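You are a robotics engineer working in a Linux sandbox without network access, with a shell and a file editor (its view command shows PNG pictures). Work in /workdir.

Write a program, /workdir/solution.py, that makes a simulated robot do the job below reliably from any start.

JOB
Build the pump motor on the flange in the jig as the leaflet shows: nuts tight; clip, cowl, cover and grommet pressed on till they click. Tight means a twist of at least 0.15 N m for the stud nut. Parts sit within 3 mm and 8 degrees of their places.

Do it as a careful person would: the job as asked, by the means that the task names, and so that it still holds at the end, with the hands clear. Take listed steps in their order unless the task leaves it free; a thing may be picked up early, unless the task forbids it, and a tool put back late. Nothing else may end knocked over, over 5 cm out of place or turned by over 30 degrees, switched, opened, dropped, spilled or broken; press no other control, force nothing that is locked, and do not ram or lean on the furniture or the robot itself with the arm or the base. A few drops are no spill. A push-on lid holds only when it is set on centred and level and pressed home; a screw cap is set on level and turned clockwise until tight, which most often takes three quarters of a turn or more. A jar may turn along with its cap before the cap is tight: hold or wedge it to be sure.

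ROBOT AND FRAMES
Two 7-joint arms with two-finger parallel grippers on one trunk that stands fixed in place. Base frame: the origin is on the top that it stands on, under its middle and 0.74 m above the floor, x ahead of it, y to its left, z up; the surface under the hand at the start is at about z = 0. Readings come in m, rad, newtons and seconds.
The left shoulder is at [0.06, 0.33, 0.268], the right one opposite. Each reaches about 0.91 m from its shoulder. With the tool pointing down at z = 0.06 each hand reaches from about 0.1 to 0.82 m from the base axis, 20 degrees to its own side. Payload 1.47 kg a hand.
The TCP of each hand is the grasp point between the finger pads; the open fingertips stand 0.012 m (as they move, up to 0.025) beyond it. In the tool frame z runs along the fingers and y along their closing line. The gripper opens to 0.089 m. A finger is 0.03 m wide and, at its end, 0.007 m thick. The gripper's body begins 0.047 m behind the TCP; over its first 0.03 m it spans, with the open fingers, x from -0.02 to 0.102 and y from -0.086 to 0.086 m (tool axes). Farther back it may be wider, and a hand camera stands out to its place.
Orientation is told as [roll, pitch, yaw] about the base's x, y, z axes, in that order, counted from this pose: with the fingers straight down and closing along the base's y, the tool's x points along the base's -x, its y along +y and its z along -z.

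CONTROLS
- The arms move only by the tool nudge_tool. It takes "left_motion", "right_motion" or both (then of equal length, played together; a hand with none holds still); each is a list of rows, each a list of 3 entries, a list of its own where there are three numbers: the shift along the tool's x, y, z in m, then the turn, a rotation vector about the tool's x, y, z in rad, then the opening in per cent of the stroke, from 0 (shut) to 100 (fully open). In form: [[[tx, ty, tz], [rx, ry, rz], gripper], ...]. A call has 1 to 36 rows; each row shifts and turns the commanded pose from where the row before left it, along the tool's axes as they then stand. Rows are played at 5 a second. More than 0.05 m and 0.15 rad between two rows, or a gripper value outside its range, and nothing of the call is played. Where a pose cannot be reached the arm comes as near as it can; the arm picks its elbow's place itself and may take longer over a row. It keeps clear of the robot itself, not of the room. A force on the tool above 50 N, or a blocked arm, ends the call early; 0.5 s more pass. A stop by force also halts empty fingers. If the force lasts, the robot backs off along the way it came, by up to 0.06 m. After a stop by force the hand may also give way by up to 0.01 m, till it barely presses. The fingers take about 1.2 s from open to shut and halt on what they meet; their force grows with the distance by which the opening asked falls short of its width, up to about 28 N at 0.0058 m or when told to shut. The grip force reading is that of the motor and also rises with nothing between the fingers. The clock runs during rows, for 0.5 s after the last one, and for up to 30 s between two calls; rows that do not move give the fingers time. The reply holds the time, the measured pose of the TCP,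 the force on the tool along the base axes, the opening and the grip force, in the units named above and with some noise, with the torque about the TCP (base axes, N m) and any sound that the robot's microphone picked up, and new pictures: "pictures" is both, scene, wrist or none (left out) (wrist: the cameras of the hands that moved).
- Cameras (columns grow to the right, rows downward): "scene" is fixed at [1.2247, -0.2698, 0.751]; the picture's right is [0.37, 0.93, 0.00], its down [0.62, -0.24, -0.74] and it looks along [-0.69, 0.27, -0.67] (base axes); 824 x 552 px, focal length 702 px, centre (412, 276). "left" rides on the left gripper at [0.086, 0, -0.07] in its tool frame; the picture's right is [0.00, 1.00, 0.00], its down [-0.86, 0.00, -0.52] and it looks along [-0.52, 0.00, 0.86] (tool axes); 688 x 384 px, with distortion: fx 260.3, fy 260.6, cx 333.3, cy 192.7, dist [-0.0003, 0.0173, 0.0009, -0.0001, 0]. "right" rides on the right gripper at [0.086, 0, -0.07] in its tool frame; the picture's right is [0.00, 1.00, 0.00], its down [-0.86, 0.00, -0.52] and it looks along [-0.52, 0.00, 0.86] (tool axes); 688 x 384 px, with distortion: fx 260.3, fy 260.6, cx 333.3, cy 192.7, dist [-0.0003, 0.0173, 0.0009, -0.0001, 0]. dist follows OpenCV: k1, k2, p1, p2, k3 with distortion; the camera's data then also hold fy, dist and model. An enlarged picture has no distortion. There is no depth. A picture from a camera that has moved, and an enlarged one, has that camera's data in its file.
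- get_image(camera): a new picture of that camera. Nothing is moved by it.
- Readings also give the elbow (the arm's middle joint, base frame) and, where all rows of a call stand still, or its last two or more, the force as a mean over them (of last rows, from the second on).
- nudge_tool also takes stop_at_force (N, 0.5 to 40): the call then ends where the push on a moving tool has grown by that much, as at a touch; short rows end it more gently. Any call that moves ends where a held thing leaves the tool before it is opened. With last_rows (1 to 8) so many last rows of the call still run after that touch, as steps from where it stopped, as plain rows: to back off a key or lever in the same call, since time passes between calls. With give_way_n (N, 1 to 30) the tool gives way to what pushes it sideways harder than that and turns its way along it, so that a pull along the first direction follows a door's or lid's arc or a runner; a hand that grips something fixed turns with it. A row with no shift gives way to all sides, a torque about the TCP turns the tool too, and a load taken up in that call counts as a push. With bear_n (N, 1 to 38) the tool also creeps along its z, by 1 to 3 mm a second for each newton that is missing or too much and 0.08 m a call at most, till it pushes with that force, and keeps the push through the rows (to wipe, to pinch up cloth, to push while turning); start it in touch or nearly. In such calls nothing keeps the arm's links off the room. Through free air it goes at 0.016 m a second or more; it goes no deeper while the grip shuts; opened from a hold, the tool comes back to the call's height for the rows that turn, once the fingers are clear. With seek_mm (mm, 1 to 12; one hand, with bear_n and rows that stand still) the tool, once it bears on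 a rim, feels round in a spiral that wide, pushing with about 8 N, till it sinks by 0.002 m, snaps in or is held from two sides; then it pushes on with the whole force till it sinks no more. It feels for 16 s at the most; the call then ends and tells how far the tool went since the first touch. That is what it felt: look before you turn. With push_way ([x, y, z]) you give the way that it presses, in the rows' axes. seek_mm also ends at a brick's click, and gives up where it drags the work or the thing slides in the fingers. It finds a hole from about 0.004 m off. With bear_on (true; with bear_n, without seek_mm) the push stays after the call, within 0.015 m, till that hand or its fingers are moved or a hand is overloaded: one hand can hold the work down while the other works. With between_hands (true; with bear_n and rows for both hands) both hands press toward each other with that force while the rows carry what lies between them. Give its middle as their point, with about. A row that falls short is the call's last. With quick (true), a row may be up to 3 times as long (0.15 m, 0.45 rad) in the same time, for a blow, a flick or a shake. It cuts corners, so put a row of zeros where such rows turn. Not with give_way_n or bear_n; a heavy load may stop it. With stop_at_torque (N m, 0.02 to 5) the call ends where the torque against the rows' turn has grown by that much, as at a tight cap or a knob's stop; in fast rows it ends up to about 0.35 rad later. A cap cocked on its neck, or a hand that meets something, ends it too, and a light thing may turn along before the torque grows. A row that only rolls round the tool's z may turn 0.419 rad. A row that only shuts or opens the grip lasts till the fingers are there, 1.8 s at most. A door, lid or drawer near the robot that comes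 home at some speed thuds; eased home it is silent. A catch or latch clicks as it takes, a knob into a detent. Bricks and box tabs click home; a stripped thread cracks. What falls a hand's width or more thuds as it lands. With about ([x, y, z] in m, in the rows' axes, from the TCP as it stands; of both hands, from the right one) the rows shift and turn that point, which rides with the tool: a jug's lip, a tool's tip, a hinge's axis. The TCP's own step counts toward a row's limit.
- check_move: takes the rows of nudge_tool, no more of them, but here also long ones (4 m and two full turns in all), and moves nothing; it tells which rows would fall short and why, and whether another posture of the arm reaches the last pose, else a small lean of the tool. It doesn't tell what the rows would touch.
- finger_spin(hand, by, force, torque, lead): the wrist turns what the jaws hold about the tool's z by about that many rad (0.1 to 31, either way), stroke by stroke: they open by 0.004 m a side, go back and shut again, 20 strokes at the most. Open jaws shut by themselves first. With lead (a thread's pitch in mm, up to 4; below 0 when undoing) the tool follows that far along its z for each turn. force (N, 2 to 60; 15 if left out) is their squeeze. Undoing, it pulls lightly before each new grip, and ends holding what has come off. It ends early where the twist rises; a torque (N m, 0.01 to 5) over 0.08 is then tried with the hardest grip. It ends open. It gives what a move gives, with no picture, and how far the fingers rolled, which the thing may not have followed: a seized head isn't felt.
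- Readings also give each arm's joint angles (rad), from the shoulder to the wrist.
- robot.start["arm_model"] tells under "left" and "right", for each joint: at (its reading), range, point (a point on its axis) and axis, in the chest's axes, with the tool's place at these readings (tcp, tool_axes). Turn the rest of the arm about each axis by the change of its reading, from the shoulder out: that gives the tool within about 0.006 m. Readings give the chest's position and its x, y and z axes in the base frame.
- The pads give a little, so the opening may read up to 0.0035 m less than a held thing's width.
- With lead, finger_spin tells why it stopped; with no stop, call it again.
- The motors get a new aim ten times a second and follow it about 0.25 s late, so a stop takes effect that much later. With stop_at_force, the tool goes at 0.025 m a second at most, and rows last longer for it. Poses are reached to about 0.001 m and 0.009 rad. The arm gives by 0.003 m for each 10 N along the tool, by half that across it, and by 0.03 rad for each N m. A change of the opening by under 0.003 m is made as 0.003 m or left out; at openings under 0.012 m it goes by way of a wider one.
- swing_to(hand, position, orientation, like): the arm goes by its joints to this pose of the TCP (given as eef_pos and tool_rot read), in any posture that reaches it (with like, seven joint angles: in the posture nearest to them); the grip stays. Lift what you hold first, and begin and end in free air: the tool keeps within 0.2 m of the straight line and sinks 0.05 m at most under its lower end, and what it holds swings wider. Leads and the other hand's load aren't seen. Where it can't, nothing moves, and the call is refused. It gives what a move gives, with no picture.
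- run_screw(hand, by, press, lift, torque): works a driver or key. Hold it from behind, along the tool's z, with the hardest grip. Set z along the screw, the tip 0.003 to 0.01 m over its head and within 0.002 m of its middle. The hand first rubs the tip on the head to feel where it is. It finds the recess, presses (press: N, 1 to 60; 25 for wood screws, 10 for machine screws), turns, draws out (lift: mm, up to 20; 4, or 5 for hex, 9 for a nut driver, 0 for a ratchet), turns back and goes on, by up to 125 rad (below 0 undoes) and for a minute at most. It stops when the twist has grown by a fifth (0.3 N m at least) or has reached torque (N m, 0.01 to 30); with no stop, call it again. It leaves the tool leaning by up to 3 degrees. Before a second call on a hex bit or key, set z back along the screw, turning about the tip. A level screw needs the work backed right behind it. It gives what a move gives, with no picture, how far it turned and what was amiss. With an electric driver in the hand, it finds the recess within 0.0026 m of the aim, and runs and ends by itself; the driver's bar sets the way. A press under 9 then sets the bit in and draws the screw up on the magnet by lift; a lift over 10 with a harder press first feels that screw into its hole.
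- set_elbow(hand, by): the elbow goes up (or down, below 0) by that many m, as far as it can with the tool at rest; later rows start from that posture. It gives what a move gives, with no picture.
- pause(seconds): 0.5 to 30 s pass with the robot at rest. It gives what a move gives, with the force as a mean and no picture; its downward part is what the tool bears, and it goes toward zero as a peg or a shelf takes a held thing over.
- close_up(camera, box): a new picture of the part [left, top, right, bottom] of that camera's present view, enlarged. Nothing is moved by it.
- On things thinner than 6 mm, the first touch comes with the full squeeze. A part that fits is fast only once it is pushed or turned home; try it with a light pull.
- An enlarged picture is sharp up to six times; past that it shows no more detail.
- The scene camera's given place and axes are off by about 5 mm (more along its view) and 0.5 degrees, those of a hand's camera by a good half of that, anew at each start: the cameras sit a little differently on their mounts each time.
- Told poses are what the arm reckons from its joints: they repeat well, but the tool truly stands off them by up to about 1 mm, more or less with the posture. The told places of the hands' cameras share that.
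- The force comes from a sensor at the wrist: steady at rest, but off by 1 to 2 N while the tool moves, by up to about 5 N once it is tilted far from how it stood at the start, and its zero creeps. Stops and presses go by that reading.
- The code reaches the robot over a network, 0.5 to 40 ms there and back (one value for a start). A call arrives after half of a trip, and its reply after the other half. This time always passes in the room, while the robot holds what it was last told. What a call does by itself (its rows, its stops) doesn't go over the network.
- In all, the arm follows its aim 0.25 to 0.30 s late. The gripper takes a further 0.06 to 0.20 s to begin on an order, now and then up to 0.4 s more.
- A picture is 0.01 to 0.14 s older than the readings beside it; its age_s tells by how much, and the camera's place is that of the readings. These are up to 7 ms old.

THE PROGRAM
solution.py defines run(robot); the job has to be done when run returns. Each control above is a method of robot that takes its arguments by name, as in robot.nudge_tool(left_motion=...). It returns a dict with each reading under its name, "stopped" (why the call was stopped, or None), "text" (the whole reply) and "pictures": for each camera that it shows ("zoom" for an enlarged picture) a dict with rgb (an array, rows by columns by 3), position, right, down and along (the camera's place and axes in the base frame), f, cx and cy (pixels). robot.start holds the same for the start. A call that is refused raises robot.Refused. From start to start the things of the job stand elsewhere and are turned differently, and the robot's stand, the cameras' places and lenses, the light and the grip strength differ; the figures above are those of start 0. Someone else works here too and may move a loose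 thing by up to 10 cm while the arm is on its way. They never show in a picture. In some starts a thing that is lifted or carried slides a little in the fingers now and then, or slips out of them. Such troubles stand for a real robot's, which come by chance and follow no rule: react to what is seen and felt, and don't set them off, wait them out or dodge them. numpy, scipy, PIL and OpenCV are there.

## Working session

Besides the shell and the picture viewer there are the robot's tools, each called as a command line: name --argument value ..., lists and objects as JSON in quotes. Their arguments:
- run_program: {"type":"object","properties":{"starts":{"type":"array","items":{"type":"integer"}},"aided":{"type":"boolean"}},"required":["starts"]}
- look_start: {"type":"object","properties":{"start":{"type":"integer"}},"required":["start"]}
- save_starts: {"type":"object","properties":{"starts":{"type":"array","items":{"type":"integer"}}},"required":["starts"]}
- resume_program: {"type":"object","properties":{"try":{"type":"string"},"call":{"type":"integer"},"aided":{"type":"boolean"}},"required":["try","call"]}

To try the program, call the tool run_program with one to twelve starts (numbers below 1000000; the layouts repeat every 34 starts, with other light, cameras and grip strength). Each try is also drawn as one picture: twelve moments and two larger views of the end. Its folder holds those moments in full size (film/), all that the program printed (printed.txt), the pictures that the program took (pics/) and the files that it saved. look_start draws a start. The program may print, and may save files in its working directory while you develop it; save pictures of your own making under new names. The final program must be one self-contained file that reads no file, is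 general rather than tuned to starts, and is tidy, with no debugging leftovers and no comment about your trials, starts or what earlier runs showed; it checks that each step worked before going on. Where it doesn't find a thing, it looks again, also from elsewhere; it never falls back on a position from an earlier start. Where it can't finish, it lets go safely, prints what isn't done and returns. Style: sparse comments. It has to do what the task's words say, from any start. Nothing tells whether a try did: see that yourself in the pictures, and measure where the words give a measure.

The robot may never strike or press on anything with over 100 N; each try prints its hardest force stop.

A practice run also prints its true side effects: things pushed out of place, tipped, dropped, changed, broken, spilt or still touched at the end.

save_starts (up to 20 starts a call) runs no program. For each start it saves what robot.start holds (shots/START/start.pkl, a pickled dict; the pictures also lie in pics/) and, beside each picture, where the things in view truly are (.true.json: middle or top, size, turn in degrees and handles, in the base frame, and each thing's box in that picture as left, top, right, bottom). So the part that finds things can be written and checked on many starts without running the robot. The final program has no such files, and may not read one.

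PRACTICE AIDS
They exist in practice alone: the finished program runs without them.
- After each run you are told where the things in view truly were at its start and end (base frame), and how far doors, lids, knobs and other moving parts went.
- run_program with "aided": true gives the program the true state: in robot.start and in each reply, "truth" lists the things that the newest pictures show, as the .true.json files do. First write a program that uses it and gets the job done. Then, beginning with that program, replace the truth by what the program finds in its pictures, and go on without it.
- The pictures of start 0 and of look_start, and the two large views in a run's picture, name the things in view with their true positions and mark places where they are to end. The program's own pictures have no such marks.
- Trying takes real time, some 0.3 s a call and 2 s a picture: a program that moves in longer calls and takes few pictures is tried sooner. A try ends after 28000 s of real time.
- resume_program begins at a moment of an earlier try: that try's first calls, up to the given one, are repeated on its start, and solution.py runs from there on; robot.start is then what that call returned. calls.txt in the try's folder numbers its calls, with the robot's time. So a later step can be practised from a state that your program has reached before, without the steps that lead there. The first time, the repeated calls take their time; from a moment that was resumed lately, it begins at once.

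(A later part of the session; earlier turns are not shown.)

```bash
cd /workdir; sed -n 251,540p src/80_job.py; cat src/90_run.py; cat dev/exp_fall.py dev/build.sh dev/lg.sh dev/x.sh
```

```text
        return best(options)

    def plans(self, hand, step, part, grip, tilt):
        """Ways to take the part that also let the same hand put it in."""
        places, period = {}, PERIODS.get(part.name, np.pi / 12)
        for option in pick_options(self.cell, hand, part, grip, upright_holds(grip, tilt)):
            side = round(wrap(heading(option.hold[:2, 1]) + 0.01, period), 2)
            if side not in places:
                places[side] = self.place_option(hand, step, part, grip, option.hold)
            if places[side]:
                option.merit += places[side].merit + 1.5 * (hand is self.cell.active) - 0.1 * np.abs(option.joints - hand.joints).max()
                yield option

    def plan(self, step, part):
        for tilt in TILTS[:4]:
            plans = []
            for hand in self.cell.ready():
                with self.cell.other_parked(hand, part.place):
                    plans += [plan for grip in GRIPS[part.name] if grip.merit >= 0 for plan in self.plans(hand, step, part, grip, tilt)]
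            if plans:
                return best(plans)
        return None

    # ------------------------------------------------------------ putting a part in

    def bring(self, reach, hover):
        """Carries the part low to beside the work, and only there lifts it over."""
        hand, over, centre = reach.hand, shifted(reach.pose, reach.rise * UP), self.cell.jig.place * (1, 1, 0)
        climb, sides = over[2, 3] - hand.pose[2, 3], heading(hand.pose[:3, 3] - centre) + np.array([0, 0.6, -0.6, 1.2, -1.2])
        for side, out in grid(sides, (0.14, 0.18)) if climb > 0.03 else []:
            corner = frame(centre + (out * np.cos(side), out * np.sin(side), over[2, 3]), over[:3, :3])
            stop = shifted(corner, -climb * UP)
            joints, good = hand.arm.solve(np.array([stop, *line(stop, corner), *line(corner, over)]), reach.joints)
            smooth = good.all() and hand.arm.slack(joints).min() > 0.25 and np.abs(np.diff(joints, axis=0)).max() < 0.5
            if smooth and hand.room(joints).min() > 0.012:
                hand.travel(joints[0])
                return hand.move(corner, over, over, hover, step=0.025)
        hand.travel(reach.joints)
        return hand.move(hover, step=0.02)

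    def sight(self, hand, step):
        """Measures the work and the held part from the posture in which they are to meet."""
        cell, mate, mouth = self.cell, self.mate(step), self.mouth(step)
        view, jig = cell.look(hand, cell.jig.place + 0.06 * UP, 0.075), Thing("jig", cell.jig.pose)
        support = fit(jig, [view], freedom(1, 0.7, 0.01, 0.3), 0.002, [*cell.standing(cell.jig), hand.held])
        note("jig", view, jig, support, [*cell.standing(cell.jig), hand.held])  # DEV
        say("  jig", support, (jig.place - cell.jig.place) / MM, np.degrees(wrap(yaw_of(jig.pose) - yaw_of(cell.jig.pose))))  # DEV
        if support > 0.5:
            change = jig.pose @ inverse(cell.jig.pose)
            for thing in [cell.jig, *cell.built]:
                thing.pose = change @ thing.pose
        if mate is not cell.jig:
            trial, screens, slim = Thing(mate.name, mate.pose), [*cell.standing(mate), hand.held], mate.name == "rotor"
            view = cell.look(hand, carry(mate.pose, mouth - 0.007 * UP), 0.02 if slim else 0.04)
            if (shown_edges(view, trial, screens)[0][:, 2] > mouth[2] - 0.002).sum() > 14:
                support = fit(trial, [view], freedom(0.4, 0.2, 1 if slim else 0.05, 0.8), 0.003, screens)
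                mate.pose = trial.pose if support > 0.45 else mate.pose
                note("mate", view, trial, support, screens)  # DEV
                say("  mate", mate.name, support, carry(inverse(cell.jig.pose) @ mate.pose, [(0, 0, 0), mouth]).ravel() / MM, np.degrees(yaw_of(inverse(cell.jig.pose) @ mate.pose)))  # DEV
        self.regard(hand)

    def line_up(self, step, height):
        """The part's pose at this height, in line with its mate as that truly stands."""
        mate, pose = self.mate(step), self.seat(step, height)
        off = (carry(mate.pose, self.mouth(step)) - pose[:3, 3]) * (1, 1, 0)
        share = np.clip((height - 50) / (step.entry - 50), 0, 1) if "rotor" in (mate.name, step.name) else 1
        return shifted(pose, off * share) @ level(yaw=yaw_of(inverse(pose) @ mate.pose) if mate.name == "stator" else 0)

    def lower(self, hand, step, spin):
        """Feels for the way in and eases the part down, as far as the fingers have room."""
        cell, part, height = self.cell, hand.held, step.entry
        for attempt in range(9):
            spread, twist = 0.0009 * np.ceil((attempt - 1) / 4), 0.012 * (attempt > 0) * (-1) ** attempt * (part.name in PERIODS)
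            probe = level(spread * np.cos(1.7 * attempt), spread * np.sin(1.7 * attempt), 0, twist) @ spin @ inverse(hand.hold)
            heights = step.seat + np.arange(step.drop + 5)
            poses = [self.line_up(step, each) @ probe for each in heights]
            free = clearance(poses, hand.width + RELEASE, cell.standing()) > 0.0003
            lowest_free = np.argmax(free) if free.any() else step.drop
            hand.move(self.line_up(step, min(height, step.entry) + 3) @ probe, step=0.01)
            if hand.touch(poses[lowest_free], 5) and self.height(part) > heights[lowest_free] + 1:
                hand.press(step.push, poses[lowest_free][2, 3] + 0.0007)
                hand.ease()
                if step.on == "stator" and step.at[1] and self.height(part) > step.entry - 1:
                    hand.seek(10)
            height = self.height(part)
            say("  lowered", attempt, carry(inverse(cell.jig.pose), part.place) / MM, "release", heights[lowest_free])  # DEV
            inside = height < step.entry - 2.5
            if height < max(step.snug, heights[lowest_free] + 1.5) or cell.clicked(self.began) or inside and attempt > 1:
                return
            hand.rise(0.003)
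            if not inside:
                self.regard(hand)
        raise Trouble(f"the {part.name} does not go in")

    def insert(self, hand, step):
        """Brings the held part onto its seat, or into the way to it, and lets it go."""
        cell, part = self.cell, hand.held
        reach = self.place_option(hand, replace(step, drop=step.drop + 2), part, self.taken.grip, inverse(hand.hold))
        if not reach:
            raise Trouble(f"the {part.name} cannot be put in as it is held")
        spin = reach.hold @ hand.hold
        say("insert", step.name, "camera", np.degrees(heading((inverse(cell.jig.pose) @ reach.pose)[:2, 0])), "merit", reach.merit)  # DEV
        self.bring(reach, self.line_up(step, step.entry + 22) @ reach.hold)
        self.sight(hand, step)
        try:
            self.lower(hand, step, spin)
            self.let_go(hand, reach.opening)
        except Trouble:
            if part not in cell.lost or not self.in_way(step, part):
                raise
            cell.loose.append(cell.lost.pop())
        part.pose = self.line_up(step, self.height(part))

    # ------------------------------------------------------------ pressing and screwing

    def come_over(self, hand, step, part, opening, tip):
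        """Stands the hand upright over the seat and tells its pose with the fingertips at that height on the seated part."""
        self.withdraw(hand)
        holds = [tool_pose((0, 0, tip + fingertip(opening)), yaw) for yaw in ALL_ROUND]
        options = self.seat_options(hand, step, part, holds, opening, 4)
        for option in options:
            option.merit -= 0.7 * np.abs(option.joints - hand.joints).max()
        reach = best(options)
        if not reach:
            self.cell.activate(hand.other if hand.other.calibrated else hand, part.place)
            raise Trouble(f"the {hand.side} hand cannot get over the {step.name}")
        hand.grip(opening)
        hand.travel(reach.joints)
        return shifted(reach.pose, (self.line_up(step, step.entry) - self.seat(step, step.entry))[:3, 3])

    def press_home(self, hand, step, part):
        """Presses the part down with the fingertips; tells whether it sits at its depth and, if it is to click, has clicked."""
        cell, again, height = self.cell, step in self.done, self.height(part)
        home = self.come_over(hand, step, part, step.span * MM, part.shape.height)
        # A part that stuck on its way may have slid up in the fingers.
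        stuck = height > step.seat + step.drop + 3
        highest = home[2, 3] + (max(height, step.snug if stuck else step.seat) - step.seat + 3.5) * MM
        hand.move(shifted(home, (highest + 0.003 - home[2, 3]) * UP), step=0.02)
        if not hand.touch(shifted(home, -0.008 * UP), 4) or not home[2, 3] - 0.0035 < hand.pose[2, 3] < highest:
            say("  felt", step.name, (hand.pose[2, 3] - home[2, 3]) / MM + step.seat, loud=True)  # DEV
            return False
        touched = hand.pose[2, 3]  # DEV
        if step.clicks and not cell.clicked(self.began):
            for _ in range(1 + again):
                hand.press(FIRM, home[2, 3] - 0.004, steady=True)
        else:
            hand.press(FIRM, home[2, 3] + 0.001, steady=True)
            hand.press(min(hand.load[2] + 8, FIRM), home[2, 3] - 0.004, steady=True)
        over = (hand.pose[2, 3] - home[2, 3]) / MM
        say("  pressed", step.name, (touched - home[2, 3]) / MM + step.seat, "->", over + step.seat, "of", step.seat, "force", hand.load[2], cell.sounds[self.began:], loud=True)  # DEV
        hand.ease()
        part.pose = self.line_up(step, step.seat)
        if step.clicks and not cell.clicked(self.began):
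            return -2.2 < over < (2.2 if again else 0.9) and (again or self.tries > 1)
        return -3.4 < over < 2.2

    def gauge(self, hand, step, part):
        """Sees how high a nut stands on its stud; the height counted from its turns is finer, and is kept if it agrees."""
        view = self.cell.look(hand, self.seat(step, step.seat + 12)[:3, 3], 0.028)
        trials = [Thing("nut", self.seat(step, height)) for height in np.arange(step.seat - 1, step.entry, 2)]
        scores = [fit(trial, [view], freedom(0.4, 2, 0.1, 0.01), 0, self.cell.standing(part)) for trial in trials]
        seen = trials[np.argmax(scores)]
        note("gauge", view, seen, max(scores), self.cell.standing(part))  # DEV
        say("  gauge", max(scores), carry(inverse(self.cell.jig.pose), seen.place) / MM, "was", self.height(part))  # DEV
        if max(scores) > 0.42 and abs(self.height(seen) - self.height(part)) > 1.9:
            part.pose = seen.pose

    def screw(self, hand, step, part):
        """Runs a nut down to just above the shield, or till it is tight; tells whether it got there."""
        home, tight = self.come_over(hand, step, part, 0.033, 0.009), False
        hand.move(shifted(home, 0.024 * UP), step=0.02)
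        if abs(self.height(part) - step.seat - THREAD) < 1.9:
            part.pose = self.seat(step, step.seat + THREAD)
        for _ in range(8):
            self.gauge(hand, step, part)
            left = self.height(part) - step.seat
            if tight and abs(left) < 2.6 or not step.tight and left < 1:
                return True
            hand.move(tool_pose(home[:3, 3] + max(left, 0) * MM * UP, heading(hand.pose[:2, 0])), stop_at_force=8)
            hand.grip(0)
            if hand.opening < 0.018:
                break
            rolled, tight = hand.spin(31 if step.tight else min(31, 2 * np.pi * (left - 0.7) / PITCH), TIGHT, PITCH)
            part.pose = self.seat(step, step.seat + max(left - PITCH * rolled / (2 * np.pi), 0))
            if hand.opening < 0.025:
                hand.grip(0.033)
        hand.grip(0.033)
        return False

    # ------------------------------------------------------------ working through the leaflet

    def find_again(self, step, part):
        """Looks for a lost part, first on its seat if it was near that."""
        heights = np.arange(step.seat, step.entry + 1, 3)
        hints = [self.seat(step, height) @ level(yaw=yaw) for height in heights for yaw in step.turns[:1 + (part.name in PERIODS)]]
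        middle = carry(self.seat(step, heights[:8].mean()), part.shape.extent.mean(0))
        near = part.name == step.name and norm((part.middle - middle)[:2]) < 0.09 and part.bottom > 0.004
        if not (near and self.cell.examine(part.name, middle, 0.03, hints)):
            self.cell.hunt(part.name, part.middle)

    def choose(self, step):
        """The part to go on with: one that is on the work comes first."""
        cell = self.cell
        while cell.lost:
            self.find_again(step, cell.lost.pop())
        for _ in range(2):
            if parts := [part for part in cell.loose if part.name == step.name]:
                return min(parts, key=lambda part: (not self.in_way(step, part), part.bottom < 0.004, not part.stands,
                                                    norm(part.place - cell.jig.place)))
            cell.hunt(step.name)
        return next((part for part in cell.loose if part.name == step.name), None)

    def advance(self, step, part):
        """Does what comes next for the part; tells whether the step is done."""
        cell, inside = self.cell, self.in_way(step, part)
        self.tries += inside
        if not inside or self.tries % 3 == 0 and not cell.clicked(self.began):
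            reach = part.stands and self.plan(step, part)
            if not reach:
                self.shift(part)
                return False
            say("take", step.name, reach.hand.side, "tilt", np.degrees(np.pi - lean_of(reach.pose)), reach.grip.width, reach.merit, reach.rise)  # DEV
            self.take(reach, part)
            self.insert(reach.hand, step)
            self.tries = 1
        if not (self.screw if step.name == "nut" else self.press_home)(cell.active, step, part):
            cell.forget(part)
            raise Trouble(f"the {step.name} is not home")
        cell.loose.remove(part)
        cell.built.append(part)
        return True

    def do(self, step):
        cell, trouble = self.cell, f"the {step.name} cannot be brought to the jig"
        self.began, self.tries = len(cell.sounds), 0
        cell.forgive()
        for part in [part for part in cell.built if part.name == step.name and self.in_way(step, part)]:
            cell.built.remove(part)
            cell.loose.append(part)
        for _ in range(14):
            try:
                self.clear_hand()
                part = self.choose(step)
                if not part:
                    trouble = f"the {step.name} is nowhere to be seen"
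                    break
                if self.advance(step, part):
                    return
            except (Trouble, cell.robot.Refused) as error:
                trouble = error
                say("TROUBLE", trouble, loud=True)  # DEV
        raise Trouble(trouble)

    def secure(self, heard):
        """After the sound of a catch coming undone, presses again on those that are still in reach."""
        for _ in range(3):
            if "pop" in self.cell.sounds[heard:]:
                heard = len(self.cell.sounds)
                for step in {step.at: step for step in self.done if step.clicks}.values():
                    self.do(step)

    def build(self):
        for step in STEPS[len(self.done):]:
            save_state(self)  # DEV
            heard = len(self.cell.sounds)
            self.do(step)
            self.done.append(step)
            self.secure(heard)

    def leave(self):
        """Lets go of what is held, on whatever is below if there is no better place, and takes the hands away."""
        cell, hand = self.cell, self.cell.active
        for _ in range(2):
            with suppress(Trouble, cell.robot.Refused):
                self.clear_hand()
        with suppress(Trouble, cell.robot.Refused):
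            if hand.held:
                hand.touch(shifted(hand.pose, -hand.held.bottom * UP), 4, 0.005)
                self.let_go(hand, hand.width + RELEASE)
            cell.park(hand, cell.jig.place)
def save_state(b):  # DEV
    cell = b.cell; index = len(b.done)  # DEV
    _pickle.dump(dict(index=index, n=_n[0], jig=cell.jig.pose, furniture=(cell.furniture[1].pose, cell.furniture[2].pose), loose=[(t.name, t.pose) for t in cell.loose], built=[(t.name, t.pose) for t in cell.built], scene=vars(cell.scene), hands=[(vars(h.mount), h.camera, h.asked, h.aim) for h in cell.hands], active=cell.active.side, start={k: v for k, v in cell.robot.start.items()}), open("state%02d.pkl" % index, "wb")); say("STATE", index, "call", _n[0], "t", cell.readings["time_s"])  # DEV
def load_state(robot):  # DEV
    d = _pickle.load(open("/workdir/dev/resume.pkl", "rb")); now = robot.start; robot.start = d["start"]; cell = Cell(robot); cell.readings = now; _n[0] = 0  # DEV
    cell.jig = Thing("jig", d["jig"]); cell.furniture = [*leaflet(d["furniture"][0]), Thing("wall", d["furniture"][1], Shape().box((-1500, 1500), (-8, 45), (0, 520)))]  # DEV
    cell.loose, cell.built = ([Thing(*t) for t in d[k]] for k in ("loose", "built")); vars(cell.scene).update(d["scene"]); _n[0] = d["n"]  # DEV
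    for h, (m, h.camera, h.asked, h.aim) in zip(cell.hands, d["hands"]): vars(h.mount).update(m); h.calibrated = True; cell.active = h if h.side == d["active"] else cell.active  # DEV
    b = Builder(cell); b.done = STEPS[:d["index"]]  # DEV
    return b  # DEV
def run(robot):
    builder = Builder(Cell(robot))
    if robot.start["time_s"] > 0: builder = load_state(robot); builder.cell.get_to_know = lambda: None  # DEV
    try:
        builder.cell.get_to_know()
        builder.build()
        print("The pump motor is built.")
    except (Trouble, robot.Refused) as trouble:
        left = [step.label for step in STEPS if step not in builder.done] or ["pressing the catches home again"]
        print(f"Stopped: {trouble}. Not done: {', '.join(left)}.")
    if builder.cell.active:
        builder.leave()
    say("END", builder.cell.readings["time_s"], loud=True)  # DEV
_sight = Builder.sight; _dropped = set(); _rng = [None]
def sight(self, hand, step):
    if _rng[0] is None: _rng[0] = np.random.default_rng(int(self.cell.robot.start["pictures"]["scene"]["rgb"].sum()))
    if step.label not in _dropped and FIRST <= STEPS.index(step):
        _dropped.add(step.label); rng = _rng[0]
        off, a = (rng.random() < 0.5) * rng.uniform(0.003, 0.03), rng.uniform(0, 6.28)
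        say("DROP", step.label, round(off / MM), loud=True)
        hand.move(shifted(hand.aim, (off * np.cos(a), off * np.sin(a), (0.06 if step.entry < 95 else 0.0) * (off > 0) + rng.uniform(-0.012 * (off == 0), 0.01))))
        part, w, hand.held = hand.held, hand.asked, None
        hand.play([hand.aim] * 3, hand.width + 0.004); hand.held = part; hand.play([hand.aim] * 4, w)
    _sight(self, hand, step)
Builder.sight = sight
_build = Builder.build
def build(self):
    del STEPS[LAST:]
    _build(self)
Builder.build = build
_hunt = Cell.hunt; _hunts = [0]
def hunt(self, name, near=None):
    n = len(self.loose); _hunt(self, name, near)
    if len(self.loose) == n: say("NOT FOUND", name, loud=True); raise SystemExit
Cell.hunt = hunt
_run = run
def run(robot):
    try: _run(robot)
    except SystemExit: pass
_say = say
def say(*a, loud=False): _say(*a, loud=loud and not (a[0] == "examine" and a[4] < 0.15) and a[0] != "  pressed" and "slipped" not in str(a[-1]))
#!/bin/bash
cd /workdir
python3 - "$1" <<'P'
import glob,sys
final=sys.argv[1]=='final'
parts=[open(f).read().strip('\n') for f in sorted(glob.glob('src/*.py'))]
if final: parts=['\n'.join(l for l in p.split('\n') if not l.endswith('# DEV')) for p in parts]
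open('solution.py','w').write('\n\n\n'.join(p for p in parts if p.strip())+'\n')
P
python3 -m py_compile solution.py && rm -rf __pycache__ && wc -l solution.py
#!/bin/bash
# lg.sh run from to
awk -v a=$2 -v b=${3:-99999} '{n=substr($1,2)+0; if(n>=a&&n<=b)print}' $(ls -d /workdir/runs/$( [[ $1 == *_* ]] && echo ${1/_/_start} || echo "$1*" ))/log.txt | sed -E 's/^\[([0-9]+) [0-9]+s\] +/\1 /; s/ +/ /g; s/\[ /[/g; s/ \]/]/g; s/; the commanded pose.*//; s/stopped in row ([0-9]+) \([a-z]+ hand\): the force on the tool changed by as much as was asked/TOUCH\1/; s/ q \[[^]]*\]//' | cut -c1-${W:-230}
#!/bin/bash
# x.sh run state experiment.py : builds solution.py with the experiment's run()
cd /workdir; dev/build.sh >/dev/null; cp runs/$( [[ $1 == *_* ]] && echo ${1/_/_start} || echo "$1*" )/state$2.pkl dev/resume.pkl
[ -n "$3" ] && cat $3 >> solution.py
python3 -m py_compile solution.py && rm -rf __pycache__
```

```bash
cd /workdir; cat runs/036_start53/printed.txt | cut -c1-200 | head -70; grep -n -i "stopped\|blocked\|above" runs/036_start53/log.txt | grep -v "changed by as much" | cut -c1-420 | head -20
```

```text
[77 98s] survey []
[93 115s] DROP lower bearing 0
[105 135s] examine bearing [500.98  49.52  47.5 ] score 0.51 [500.89  49.92  46.17] lean 1.72 bottom 41.78
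[132 173s] DROP stator 26
[148 421s] examine stator [500.91  31.02  82.5 ] score 0.54 [519.31  50.74  78.72] lean 6.34 bottom 44.23
[148 426s] shift stator right tilt 9.53 62 30
[163 463s] TROUBLE the stator is stuck
[165 476s] shift stator right tilt 15.82 62 30
[179 496s] TROUBLE the stator is stuck
[181 509s] shift stator right tilt 16.01 62 30
[194 530s] TROUBLE the stator is stuck
[196 536s] shift stator right tilt 3.92 62 30
[210 557s] TROUBLE the stator is stuck
[212 568s] shift stator right tilt 3.64 62 48
[226 590s] TROUBLE the stator is stuck
[228 597s] shift stator right tilt 10.55 62 30
[243 622s] set down stator [222.72  49.56  48.23] lean 0.0 
[261 820s] examine stator [241.1   43.39  37.33] score 0.64 [238.    39.62  30.37] lean 0.23 bottom 0.16
[310 911s] DROP rotor 7
[323 937s] examine rotor [499.74  49.73  88.35] score 0.24 [492.26  43.61 115.5 ] lean 20.79 bottom 52.11
[453 1209s] NOT FOUND rotor
337:[289 883s]      r t 404.5 p [499.7  49.4 124.4] err [1.29 0.77 7.28] a [-0.3 -0.2  0.2] F [-0.1  0.3  1.7] w 51.7/0N T [-0.09  0.05 -0.01] q [ 0.04 -1.37] stopped in row 1 (right hand): the held thing left the tool; the commanded pose is now the measured one
409:[363 1053s]      l t 543.9 p [236.8 518.  509.3] err [ 62.03 120.75 226.55] a [ 25.  -50.2  34. ] F [1.  8.7 6.5] w 0.0/0N T [-0.17  0.04 -0.15] q [-0.   -1.28] stopped (left hand): the force on the tool passed its limit at 122 N (the readings are from after the stop); the commanded pose is now the measured one
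```

```bash
cd /workdir; grep -n -i "stopped\|blocked\|above" runs/036_start43/log.txt | grep -v "changed by as much" | cut -c1-420 | head -20; cat runs/036_start43/printed.txt | cut -c1-200 | head -40
```

```text
209:[179 474s]      r t 220.7 p [499.7  50.6 123.8] err [ 0.2 -0.3  0.6] a [ 0.2 -0.   0.3] F [-1.1 -1.   2.5] w 54.9/0N T [ 0.03  0.   -0.01] q [ 0.01 -0.07] stopped in row 1 (right hand): the held thing left the tool; the commanded pose is now the measured one
332:[313 844s]      l t 468.2 p [616.1 434.1 259.4] err [66.38 -9.89 95.68] a [ 21.3  -7.1 -20.7] F [-0.4  0.1  1.7] w 88.9/0N T [-0.15  0.09 -0.05] q [-1.89  2.16] stopped (left hand): the force on the tool passed its limit at 62 N (the readings are from after the stop); the commanded pose is now the measured one
[70 92s] survey []
[85 108s] DROP lower bearing 24
[106 144s] examine bearing [416.82  24.12   5.03] score 0.66 [418.98  25.86   9.89] lean 27.46 bottom 0.34
[157 200s] DROP stator 0
[171 444s] examine stator [500.24  31.35  82.46] score 0.54 [499.44  30.61  72.23] lean 0.21 bottom 42.04
[195 496s] DROP rotor 0
[206 525s] examine rotor [500.25  49.85  88.46] score 0.26 [501.71  57.46 103.43] lean 177.64 bottom 37.29
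[215 555s] examine rotor [505.1   33.23 101.32] score 0.27 [500.54  56.09 104.58] lean 175.79 bottom 38.41
[232 614s] examine rotor [509.8   43.28  67.88] score 0.23 [501.83  58.08 116.39] lean 4.03 bottom 50.22
[326 867s] NOT FOUND rotor
```

```bash
cd /workdir; W=190 dev/lg.sh 036_53 350 366; echo; W=190 dev/lg.sh 036_43 303 316; grep -h "leaflet" runs/036_start53/log.txt runs/036_start43/log.txt; sed -n '361,366p' runs/036_start53/calls.txt | cut -c1-400; sed -n '311,315p' runs/036_start43/calls.txt | cut -c1-400; ls runs/036_start53/ runs/036_start53/film
```

```text
350 hunt rotor [(0.57, 191, 477, 25), (0.57, 98, 500, 14), (0.54, 1129, 113, 21), (0.54, 906, 494, 25)]
351 l t 511.5 p [399. 330.5 370.1] err [-0.8 0.5 0.1] a [0.1 0.1 0.2] F [0. -0.6 -0.2] w 0.0/22N T [0.09 0. 0.]
352 r t 522.5 p [370.5 121.1 194.] err [0.1 -0.02 -0.05] a [-0.1 -0.1 -0.2] F [0.2 0.7 -0.2] w 88.7/0N T [-0.07 0.05 0.03]
353 r t 524.6 p [274.5 302.9 214.] err [-0.35 -0.03 -0.32] a [0. -0.1 0.] F [0.4 0.8 -0.3] w 88.7/0N T [-0.05 0.06 0.06]
355 r t 527.0 p [412.1 8.3 338.3] err [0.18 0.03 0.2] a [0.1 -0.1 0.] F [0.2 0.7 0.1] w 88.7/0N T [-0.08 0.03 0.01]
356 r t 529.2 p [330.1 -330. 370.5] err [0.3 -0. 0.5] a [0.1 0.2 0.] F [0.4 0.7 0.2] w 88.7/0N T [-0.09 0.05 -0.02]
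357 l t 531.3 p [398.3 330.7 480.3] err [-0.19 0.23 0.04] a [0. -0.1 0.] F [0.1 -0.4 0.] w 0.0/23N T [0.07 0.03 0.]
358 l t 536.9 p [217.6 362.5 622.] err [-0.59 0.09 -0.59] a [-0.2 -0.2 -0.2] F [-0.8 1.2 -0.6] w 0.0/23N T [-0.09 -0.13 -0.17]
359 refused [-0.52 -1.09 0.03 2.09 -1.49 0.07 -0.46]
360 l t 538.8 p [331.3 289. 761.5] err [-0.17 -0.19 -0.38] a [-0.1 0.1 0.1] F [-1.2 0.5 0.2] w 0.0/23N T [0.01 0.05 -0.09]
361 l t 540.4 p [287. 372.1 838.2] err [-0.2 0.37 0.17] a [-0.1 -0.2 -0.] F [-0.4 1.4 2.4] w 0.0/22N T [-0.05 0.29 -0.17]
362 l t 542.4 p [223.6 518.4 705.5] err [-0.49 0.6 -0.8] a [0.1 -0.2 0.2] F [0.4 3.1 2.4] w 0.0/22N T [-0.28 0.15 -0.14]
363 l t 543.9 p [236.8 518. 509.3] err [62.03 120.75 226.55] a [25. -50.2 34.] F [1. 8.7 6.5] w 0.0/0N T [-0.17 0.04 -0.15] stopped (left hand): the force on the tool passed its limit at 122
364 l t 546.4 p [71.4 273. 702.4] err [-0.13 0.45 -0.29] a [-0.2 -0. 0.1] F [-0.1 2.5 1.2] w 0.0/0N T [-0.15 0.12 -0.25]
365 l t 548.4 p [211.1 415.8 214.3] err [-0.28 -0.27 -0.63] a [0.1 0.1 0.1] F [0.6 0.6 0.4] w 0.0/0N T [-0.09 0.1 0.03]
366 l t 550.3 p [211.1 415.8 214.3] err [-0.28 -0.27 -0.63] a [0.1 0. -0.1] F [0.7 0.6 0.4] w 88.4/0N T [-0.1 0.1 0.03]

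303 hunt rotor [(0.58, 67, 499, 21), (0.57, 953, 500, 15), (0.57, 1049, 512, -1), (0.57, -34, 536, -17)]
304 l t 446.0 p [337.8 -99. 255.9] err [-0.35 -0.1 -0.06] a [-0.2 0. -0.1] F [0. 0.2 0.3] w 88.9/0N T [-0.03 -0.02 -0.01]
305 hunt rotor [(0.52, 188, -380, 26), (0.51, 589, -400, 18), (0.51, 392, -399, 16), (0.46, 73, -450, -14)]
306 l t 448.5 p [490.4 -169.6 255.9] err [-0.41 0.35 -0.06] a [0.1 -0. -0.1] F [-0.3 0.1 0.3] w 88.9/0N T [-0.03 -0.07 0.]
307 hunt rotor [(0.54, 765, -401, 15), (0.52, 1003, -405, 11), (0.52, 173, -402, 15), (0.51, 612, -400, 16)]
308 hunt rotor [(0.6, 850, 478, 28), (0.59, 22, 470, 40), (0.53, 340, 130, -13), (0.52, 375, 104, 11)]
309 l t 452.4 p [361.2 208.1 383.8] err [0.12 0.25 0.44] a [0.1 -0.1 0.] F [0. 0.2 0.1] w 88.9/0N T [-0.02 -0.02 -0.01]
310 l t 460.0 p [230.2 359. 535.2] err [-0.25 -0.06 -0.] a [-0.2 0.1 -0.1] F [0.1 0.2 0.7] w 88.9/0N T [-0.01 0.05 -0.02]
311 l t 465.2 p [428.7 339.9 703.9] err [-0.37 0.68 -0.07] a [0.1 0.2 -0.3] F [0.2 1.2 0.9] w 88.9/0N T [0.01 0.07 -0.19]
312 l t 466.9 p [630.3 384.1 393.1] err [0.31 -0.22 -0.42] a [-0.3 -0.2 0.] F [-0.1 1.1 0.9] w 88.9/0N T [-0.11 0.08 -0.15]
313 l t 468.2 p [616.1 434.1 259.4] err [66.38 -9.89 95.68] a [21.3 -7.1 -20.7] F [-0.4 0.1 1.7] w 88.9/0N T [-0.15 0.09 -0.05] stopped (left hand): the force on the tool passed its limit at
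314 hunt rotor [(0.6, 850, 478, 28), (0.58, 22, 470, 40), (0.52, 375, 104, 11), (0.51, 781, -410, 16)]
315 l t 471.5 p [646.3 331.8 500.1] err [0.12 -0.18 0.34] a [-0.2 0. 0.1] F [-0.1 0.9 0.6] w 88.9/0N T [-0.09 0.01 -0.09]
316 l t 473.8 p [404.3 277.2 722.4] err [-0.63 0.31 0.24] a [-0.1 0. -0.2] F [-0.5 1. 0.4] w 88.9/0N T [-0.05 -0.03 -0.11]
[3 4s] leaflet [0.54 0.28] 0.84 wall 0.2
[18 21s] leaflet [0.54 0.28] 0.84 wall 0.22
[31 38s] leaflet [0.54 0.28] 1.29 wall 0.22
[3 4s] leaflet [0.5  0.27] -2.58 wall 0.23
[17 21s] leaflet [0.5  0.27] -3.03 wall 0.22
[30 35s] leaflet [0.5  0.27] -3.03 wall 0.23
361 542.4 s swing_to
362 543.9 s swing_to
363 546.4 s swing_to
364 548.4 s swing_to
365 550.3 s nudge_tool
366 550.4 s close_up
311 465.2 s swing_to
312 466.9 s swing_to
313 468.2 s swing_to
314 468.3 s close_up
315 471.5 s swing_to
runs/036_start53/:
calls.txt
film
film.png
fits.pkl
log.txt
pics
pics.pkl
printed.txt
solution.py
state00.pkl
state01.pkl
state02.pkl

runs/036_start53/film:
00_0s.png
01_26s.png
02_58s.png
03_80s.png
04_106s.png
05_134s.png
06_205s.png
07_262s.png
08_326s.png
09_436s.png
10_568s.png
11_701s.png
```

```bash
cd /workdir; grep -E "^\[(35[6-9]|36[0-5]) " runs/036_start53/log.txt | sed -E 's/ +/ /g' | cut -c1-220; grep -E "^\[(30[6-9]|31[0-9]|32[0-3]) " runs/036_start43/log.txt | grep -v hunt | sed -E 's/ +/ /g' | cut -c1-220; grep -c refused runs/03[456]*/log.txt
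```

```text
[356 1045s] r t 529.2 p [ 330.1 -330. 370.5] err [ 0.3 -0. 0.5] a [0.1 0.2 0. ] F [0.4 0.7 0.2] w 88.7/0N T [-0.09 0.05 -0.02] q [-0. -1.57]
[357 1046s] l t 531.3 p [398.3 330.7 480.3] err [-0.19 0.23 0.04] a [ 0. -0.1 0. ] F [ 0.1 -0.4 0. ] w 0.0/23N T [0.07 0.03 0. ] q [-0.02 -1.56]
[358 1049s] l t 536.9 p [217.6 362.5 622. ] err [-0.59 0.09 -0.59] a [-0.2 -0.2 -0.2] F [-0.8 1.2 -0.6] w 0.0/23N T [-0.09 -0.13 -0.17] q [0.06 0.95]
[359 1049s] refused [-0.52 -1.09 0.03 2.09 -1.49 0.07 -0.46]
[360 1050s] l t 538.8 p [331.3 289. 761.5] err [-0.17 -0.19 -0.38] a [-0.1 0.1 0.1] F [-1.2 0.5 0.2] w 0.0/23N T [ 0.01 0.05 -0.09] q [0.1 0.64]
[361 1051s] l t 540.4 p [287. 372.1 838.2] err [-0.2 0.37 0.17] a [-0.1 -0.2 -0. ] F [-0.4 1.4 2.4] w 0.0/22N T [-0.05 0.29 -0.17] q [0.04 0.21]
[362 1053s] l t 542.4 p [223.6 518.4 705.5] err [-0.49 0.6 -0.8 ] a [ 0.1 -0.2 0.2] F [0.4 3.1 2.4] w 0.0/22N T [-0.28 0.15 -0.14] q [ 0.02 -0.82]
[363 1053s] l t 543.9 p [236.8 518. 509.3] err [ 62.03 120.75 226.55] a [ 25. -50.2 34. ] F [1. 8.7 6.5] w 0.0/0N T [-0.17 0.04 -0.15] q [-0. -1.28] stopped (left hand): the force on the tool passed its limit at 122 N (t
[364 1055s] l t 546.4 p [ 71.4 273. 702.4] err [-0.13 0.45 -0.29] a [-0.2 -0. 0.1] F [-0.1 2.5 1.2] w 0.0/0N T [-0.15 0.12 -0.25] q [ 0.78 -0.84]
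[365 1056s] l t 548.4 p [211.1 415.8 214.3] err [-0.28 -0.27 -0.63] a [0.1 0.1 0.1] F [0.6 0.6 0.4] w 0.0/0N T [-0.09 0.1 0.03] q [ 0.01 -1.41]
[306 827s] l t 448.5 p [ 490.4 -169.6 255.9] err [-0.41 0.35 -0.06] a [ 0.1 -0. -0.1] F [-0.3 0.1 0.3] w 88.9/0N T [-0.03 -0.07 0. ] q [-0.05 2.37]
[309 835s] l t 452.4 p [361.2 208.1 383.8] err [0.12 0.25 0.44] a [ 0.1 -0.1 0. ] F [0. 0.2 0.1] w 88.9/0N T [-0.02 -0.02 -0.01] q [0.02 2.02]
[310 839s] l t 460.0 p [230.2 359. 535.2] err [-0.25 -0.06 -0. ] a [-0.2 0.1 -0.1] F [0.1 0.2 0.7] w 88.9/0N T [-0.01 0.05 -0.02] q [-0.15 -0.97]
[311 842s] l t 465.2 p [428.7 339.9 703.9] err [-0.37 0.68 -0.07] a [ 0.1 0.2 -0.3] F [0.2 1.2 0.9] w 88.9/0N T [ 0.01 0.07 -0.19] q [-3.07 2.06]
[312 843s] l t 466.9 p [630.3 384.1 393.1] err [ 0.31 -0.22 -0.42] a [-0.3 -0.2 0. ] F [-0.1 1.1 0.9] w 88.9/0N T [-0.11 0.08 -0.15] q [-2.26 2.16]
[313 844s] l t 468.2 p [616.1 434.1 259.4] err [66.38 -9.89 95.68] a [ 21.3 -7.1 -20.7] F [-0.4 0.1 1.7] w 88.9/0N T [-0.15 0.09 -0.05] q [-1.89 2.16] stopped (left hand): the force on the tool passed its limit at 62 N (
[315 849s] l t 471.5 p [646.3 331.8 500.1] err [ 0.12 -0.18 0.34] a [-0.2 0. 0.1] F [-0.1 0.9 0.6] w 88.9/0N T [-0.09 0.01 -0.09] q [-1.04 0.83]
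[316 850s] l t 473.8 p [404.3 277.2 722.4] err [-0.63 0.31 0.24] a [-0.1 0. -0.2] F [-0.5 1. 0.4] w 88.9/0N T [-0.05 -0.03 -0.11] q [ 0.1 -0.5]
[317 852s] l t 476.4 p [270.4 394.5 550. ] err [ 0.13 -0.31 0.01] a [ 0.1 -0.1 -0.1] F [0.1 0.2 0.5] w 88.9/0N T [-0.04 0. 0. ] q [ 0. -1.57]
[318 853s] l t 478.1 p [270.2 394.4 369.8] err [-0.07 -0.41 -0.19] a [ 0.1 -0. -0. ] F [0. 0.2 0.3] w 88.9/0N T [-0.03 -0.02 -0.01] q [ 0. -1.57]
[319 854s] r t 480.4 p [ 157.7 -115.6 223.2] err [-0.45 -0. -0.76] a [-0.1 -0. 0.1] F [-0.1 -0.4 -0.3] w 88.6/0N T [ 0.06 -0.02 0. ] q [-0.01 -2.44]
[321 857s] r t 484.1 p [406.9 -93. 289.2] err [ 0.4 -0.48 0.29] a [-0.1 -0. -0.2] F [-0.4 -0.4 -0.3] w 88.6/0N T [ 0.05 -0.08 0. ] q [ 0.01 -0.63]
[322 858s] r t 486.9 p [ 666. -292.3 223.3] err [ 0.31 -0.05 -0.66] a [ 0.2 -0.1 0.1] F [-0.5 -0.1 -0.6] w 88.6/0N T [ 0.01 -0.09 0.01] q [-0. 1.18]
runs/034_start1/log.txt:0
runs/034_start10/log.txt:0
runs/034_start11/log.txt:0
runs/034_start12/log.txt:3
runs/034_start13/log.txt:0
runs/034_start15/log.txt:0
runs/034_start16/log.txt:0
runs/034_start8/log.txt:0
runs/035_start17/log.txt:0
runs/035_start18/log.txt:0
runs/035_start19/log.txt:0
runs/035_start34/log.txt:0
runs/035_start37/log.txt:4
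runs/035_start4/log.txt:0
runs/035_start44/log.txt:0
runs/035_start48/log.txt:10
runs/036_start36/log.txt:0
runs/036_start38/log.txt:0
runs/036_start40/log.txt:0
runs/036_start41/log.txt:0
runs/036_start43/log.txt:0
runs/036_start45/log.txt:0
runs/036_start52/log.txt:0
runs/036_start53/log.txt:1
```

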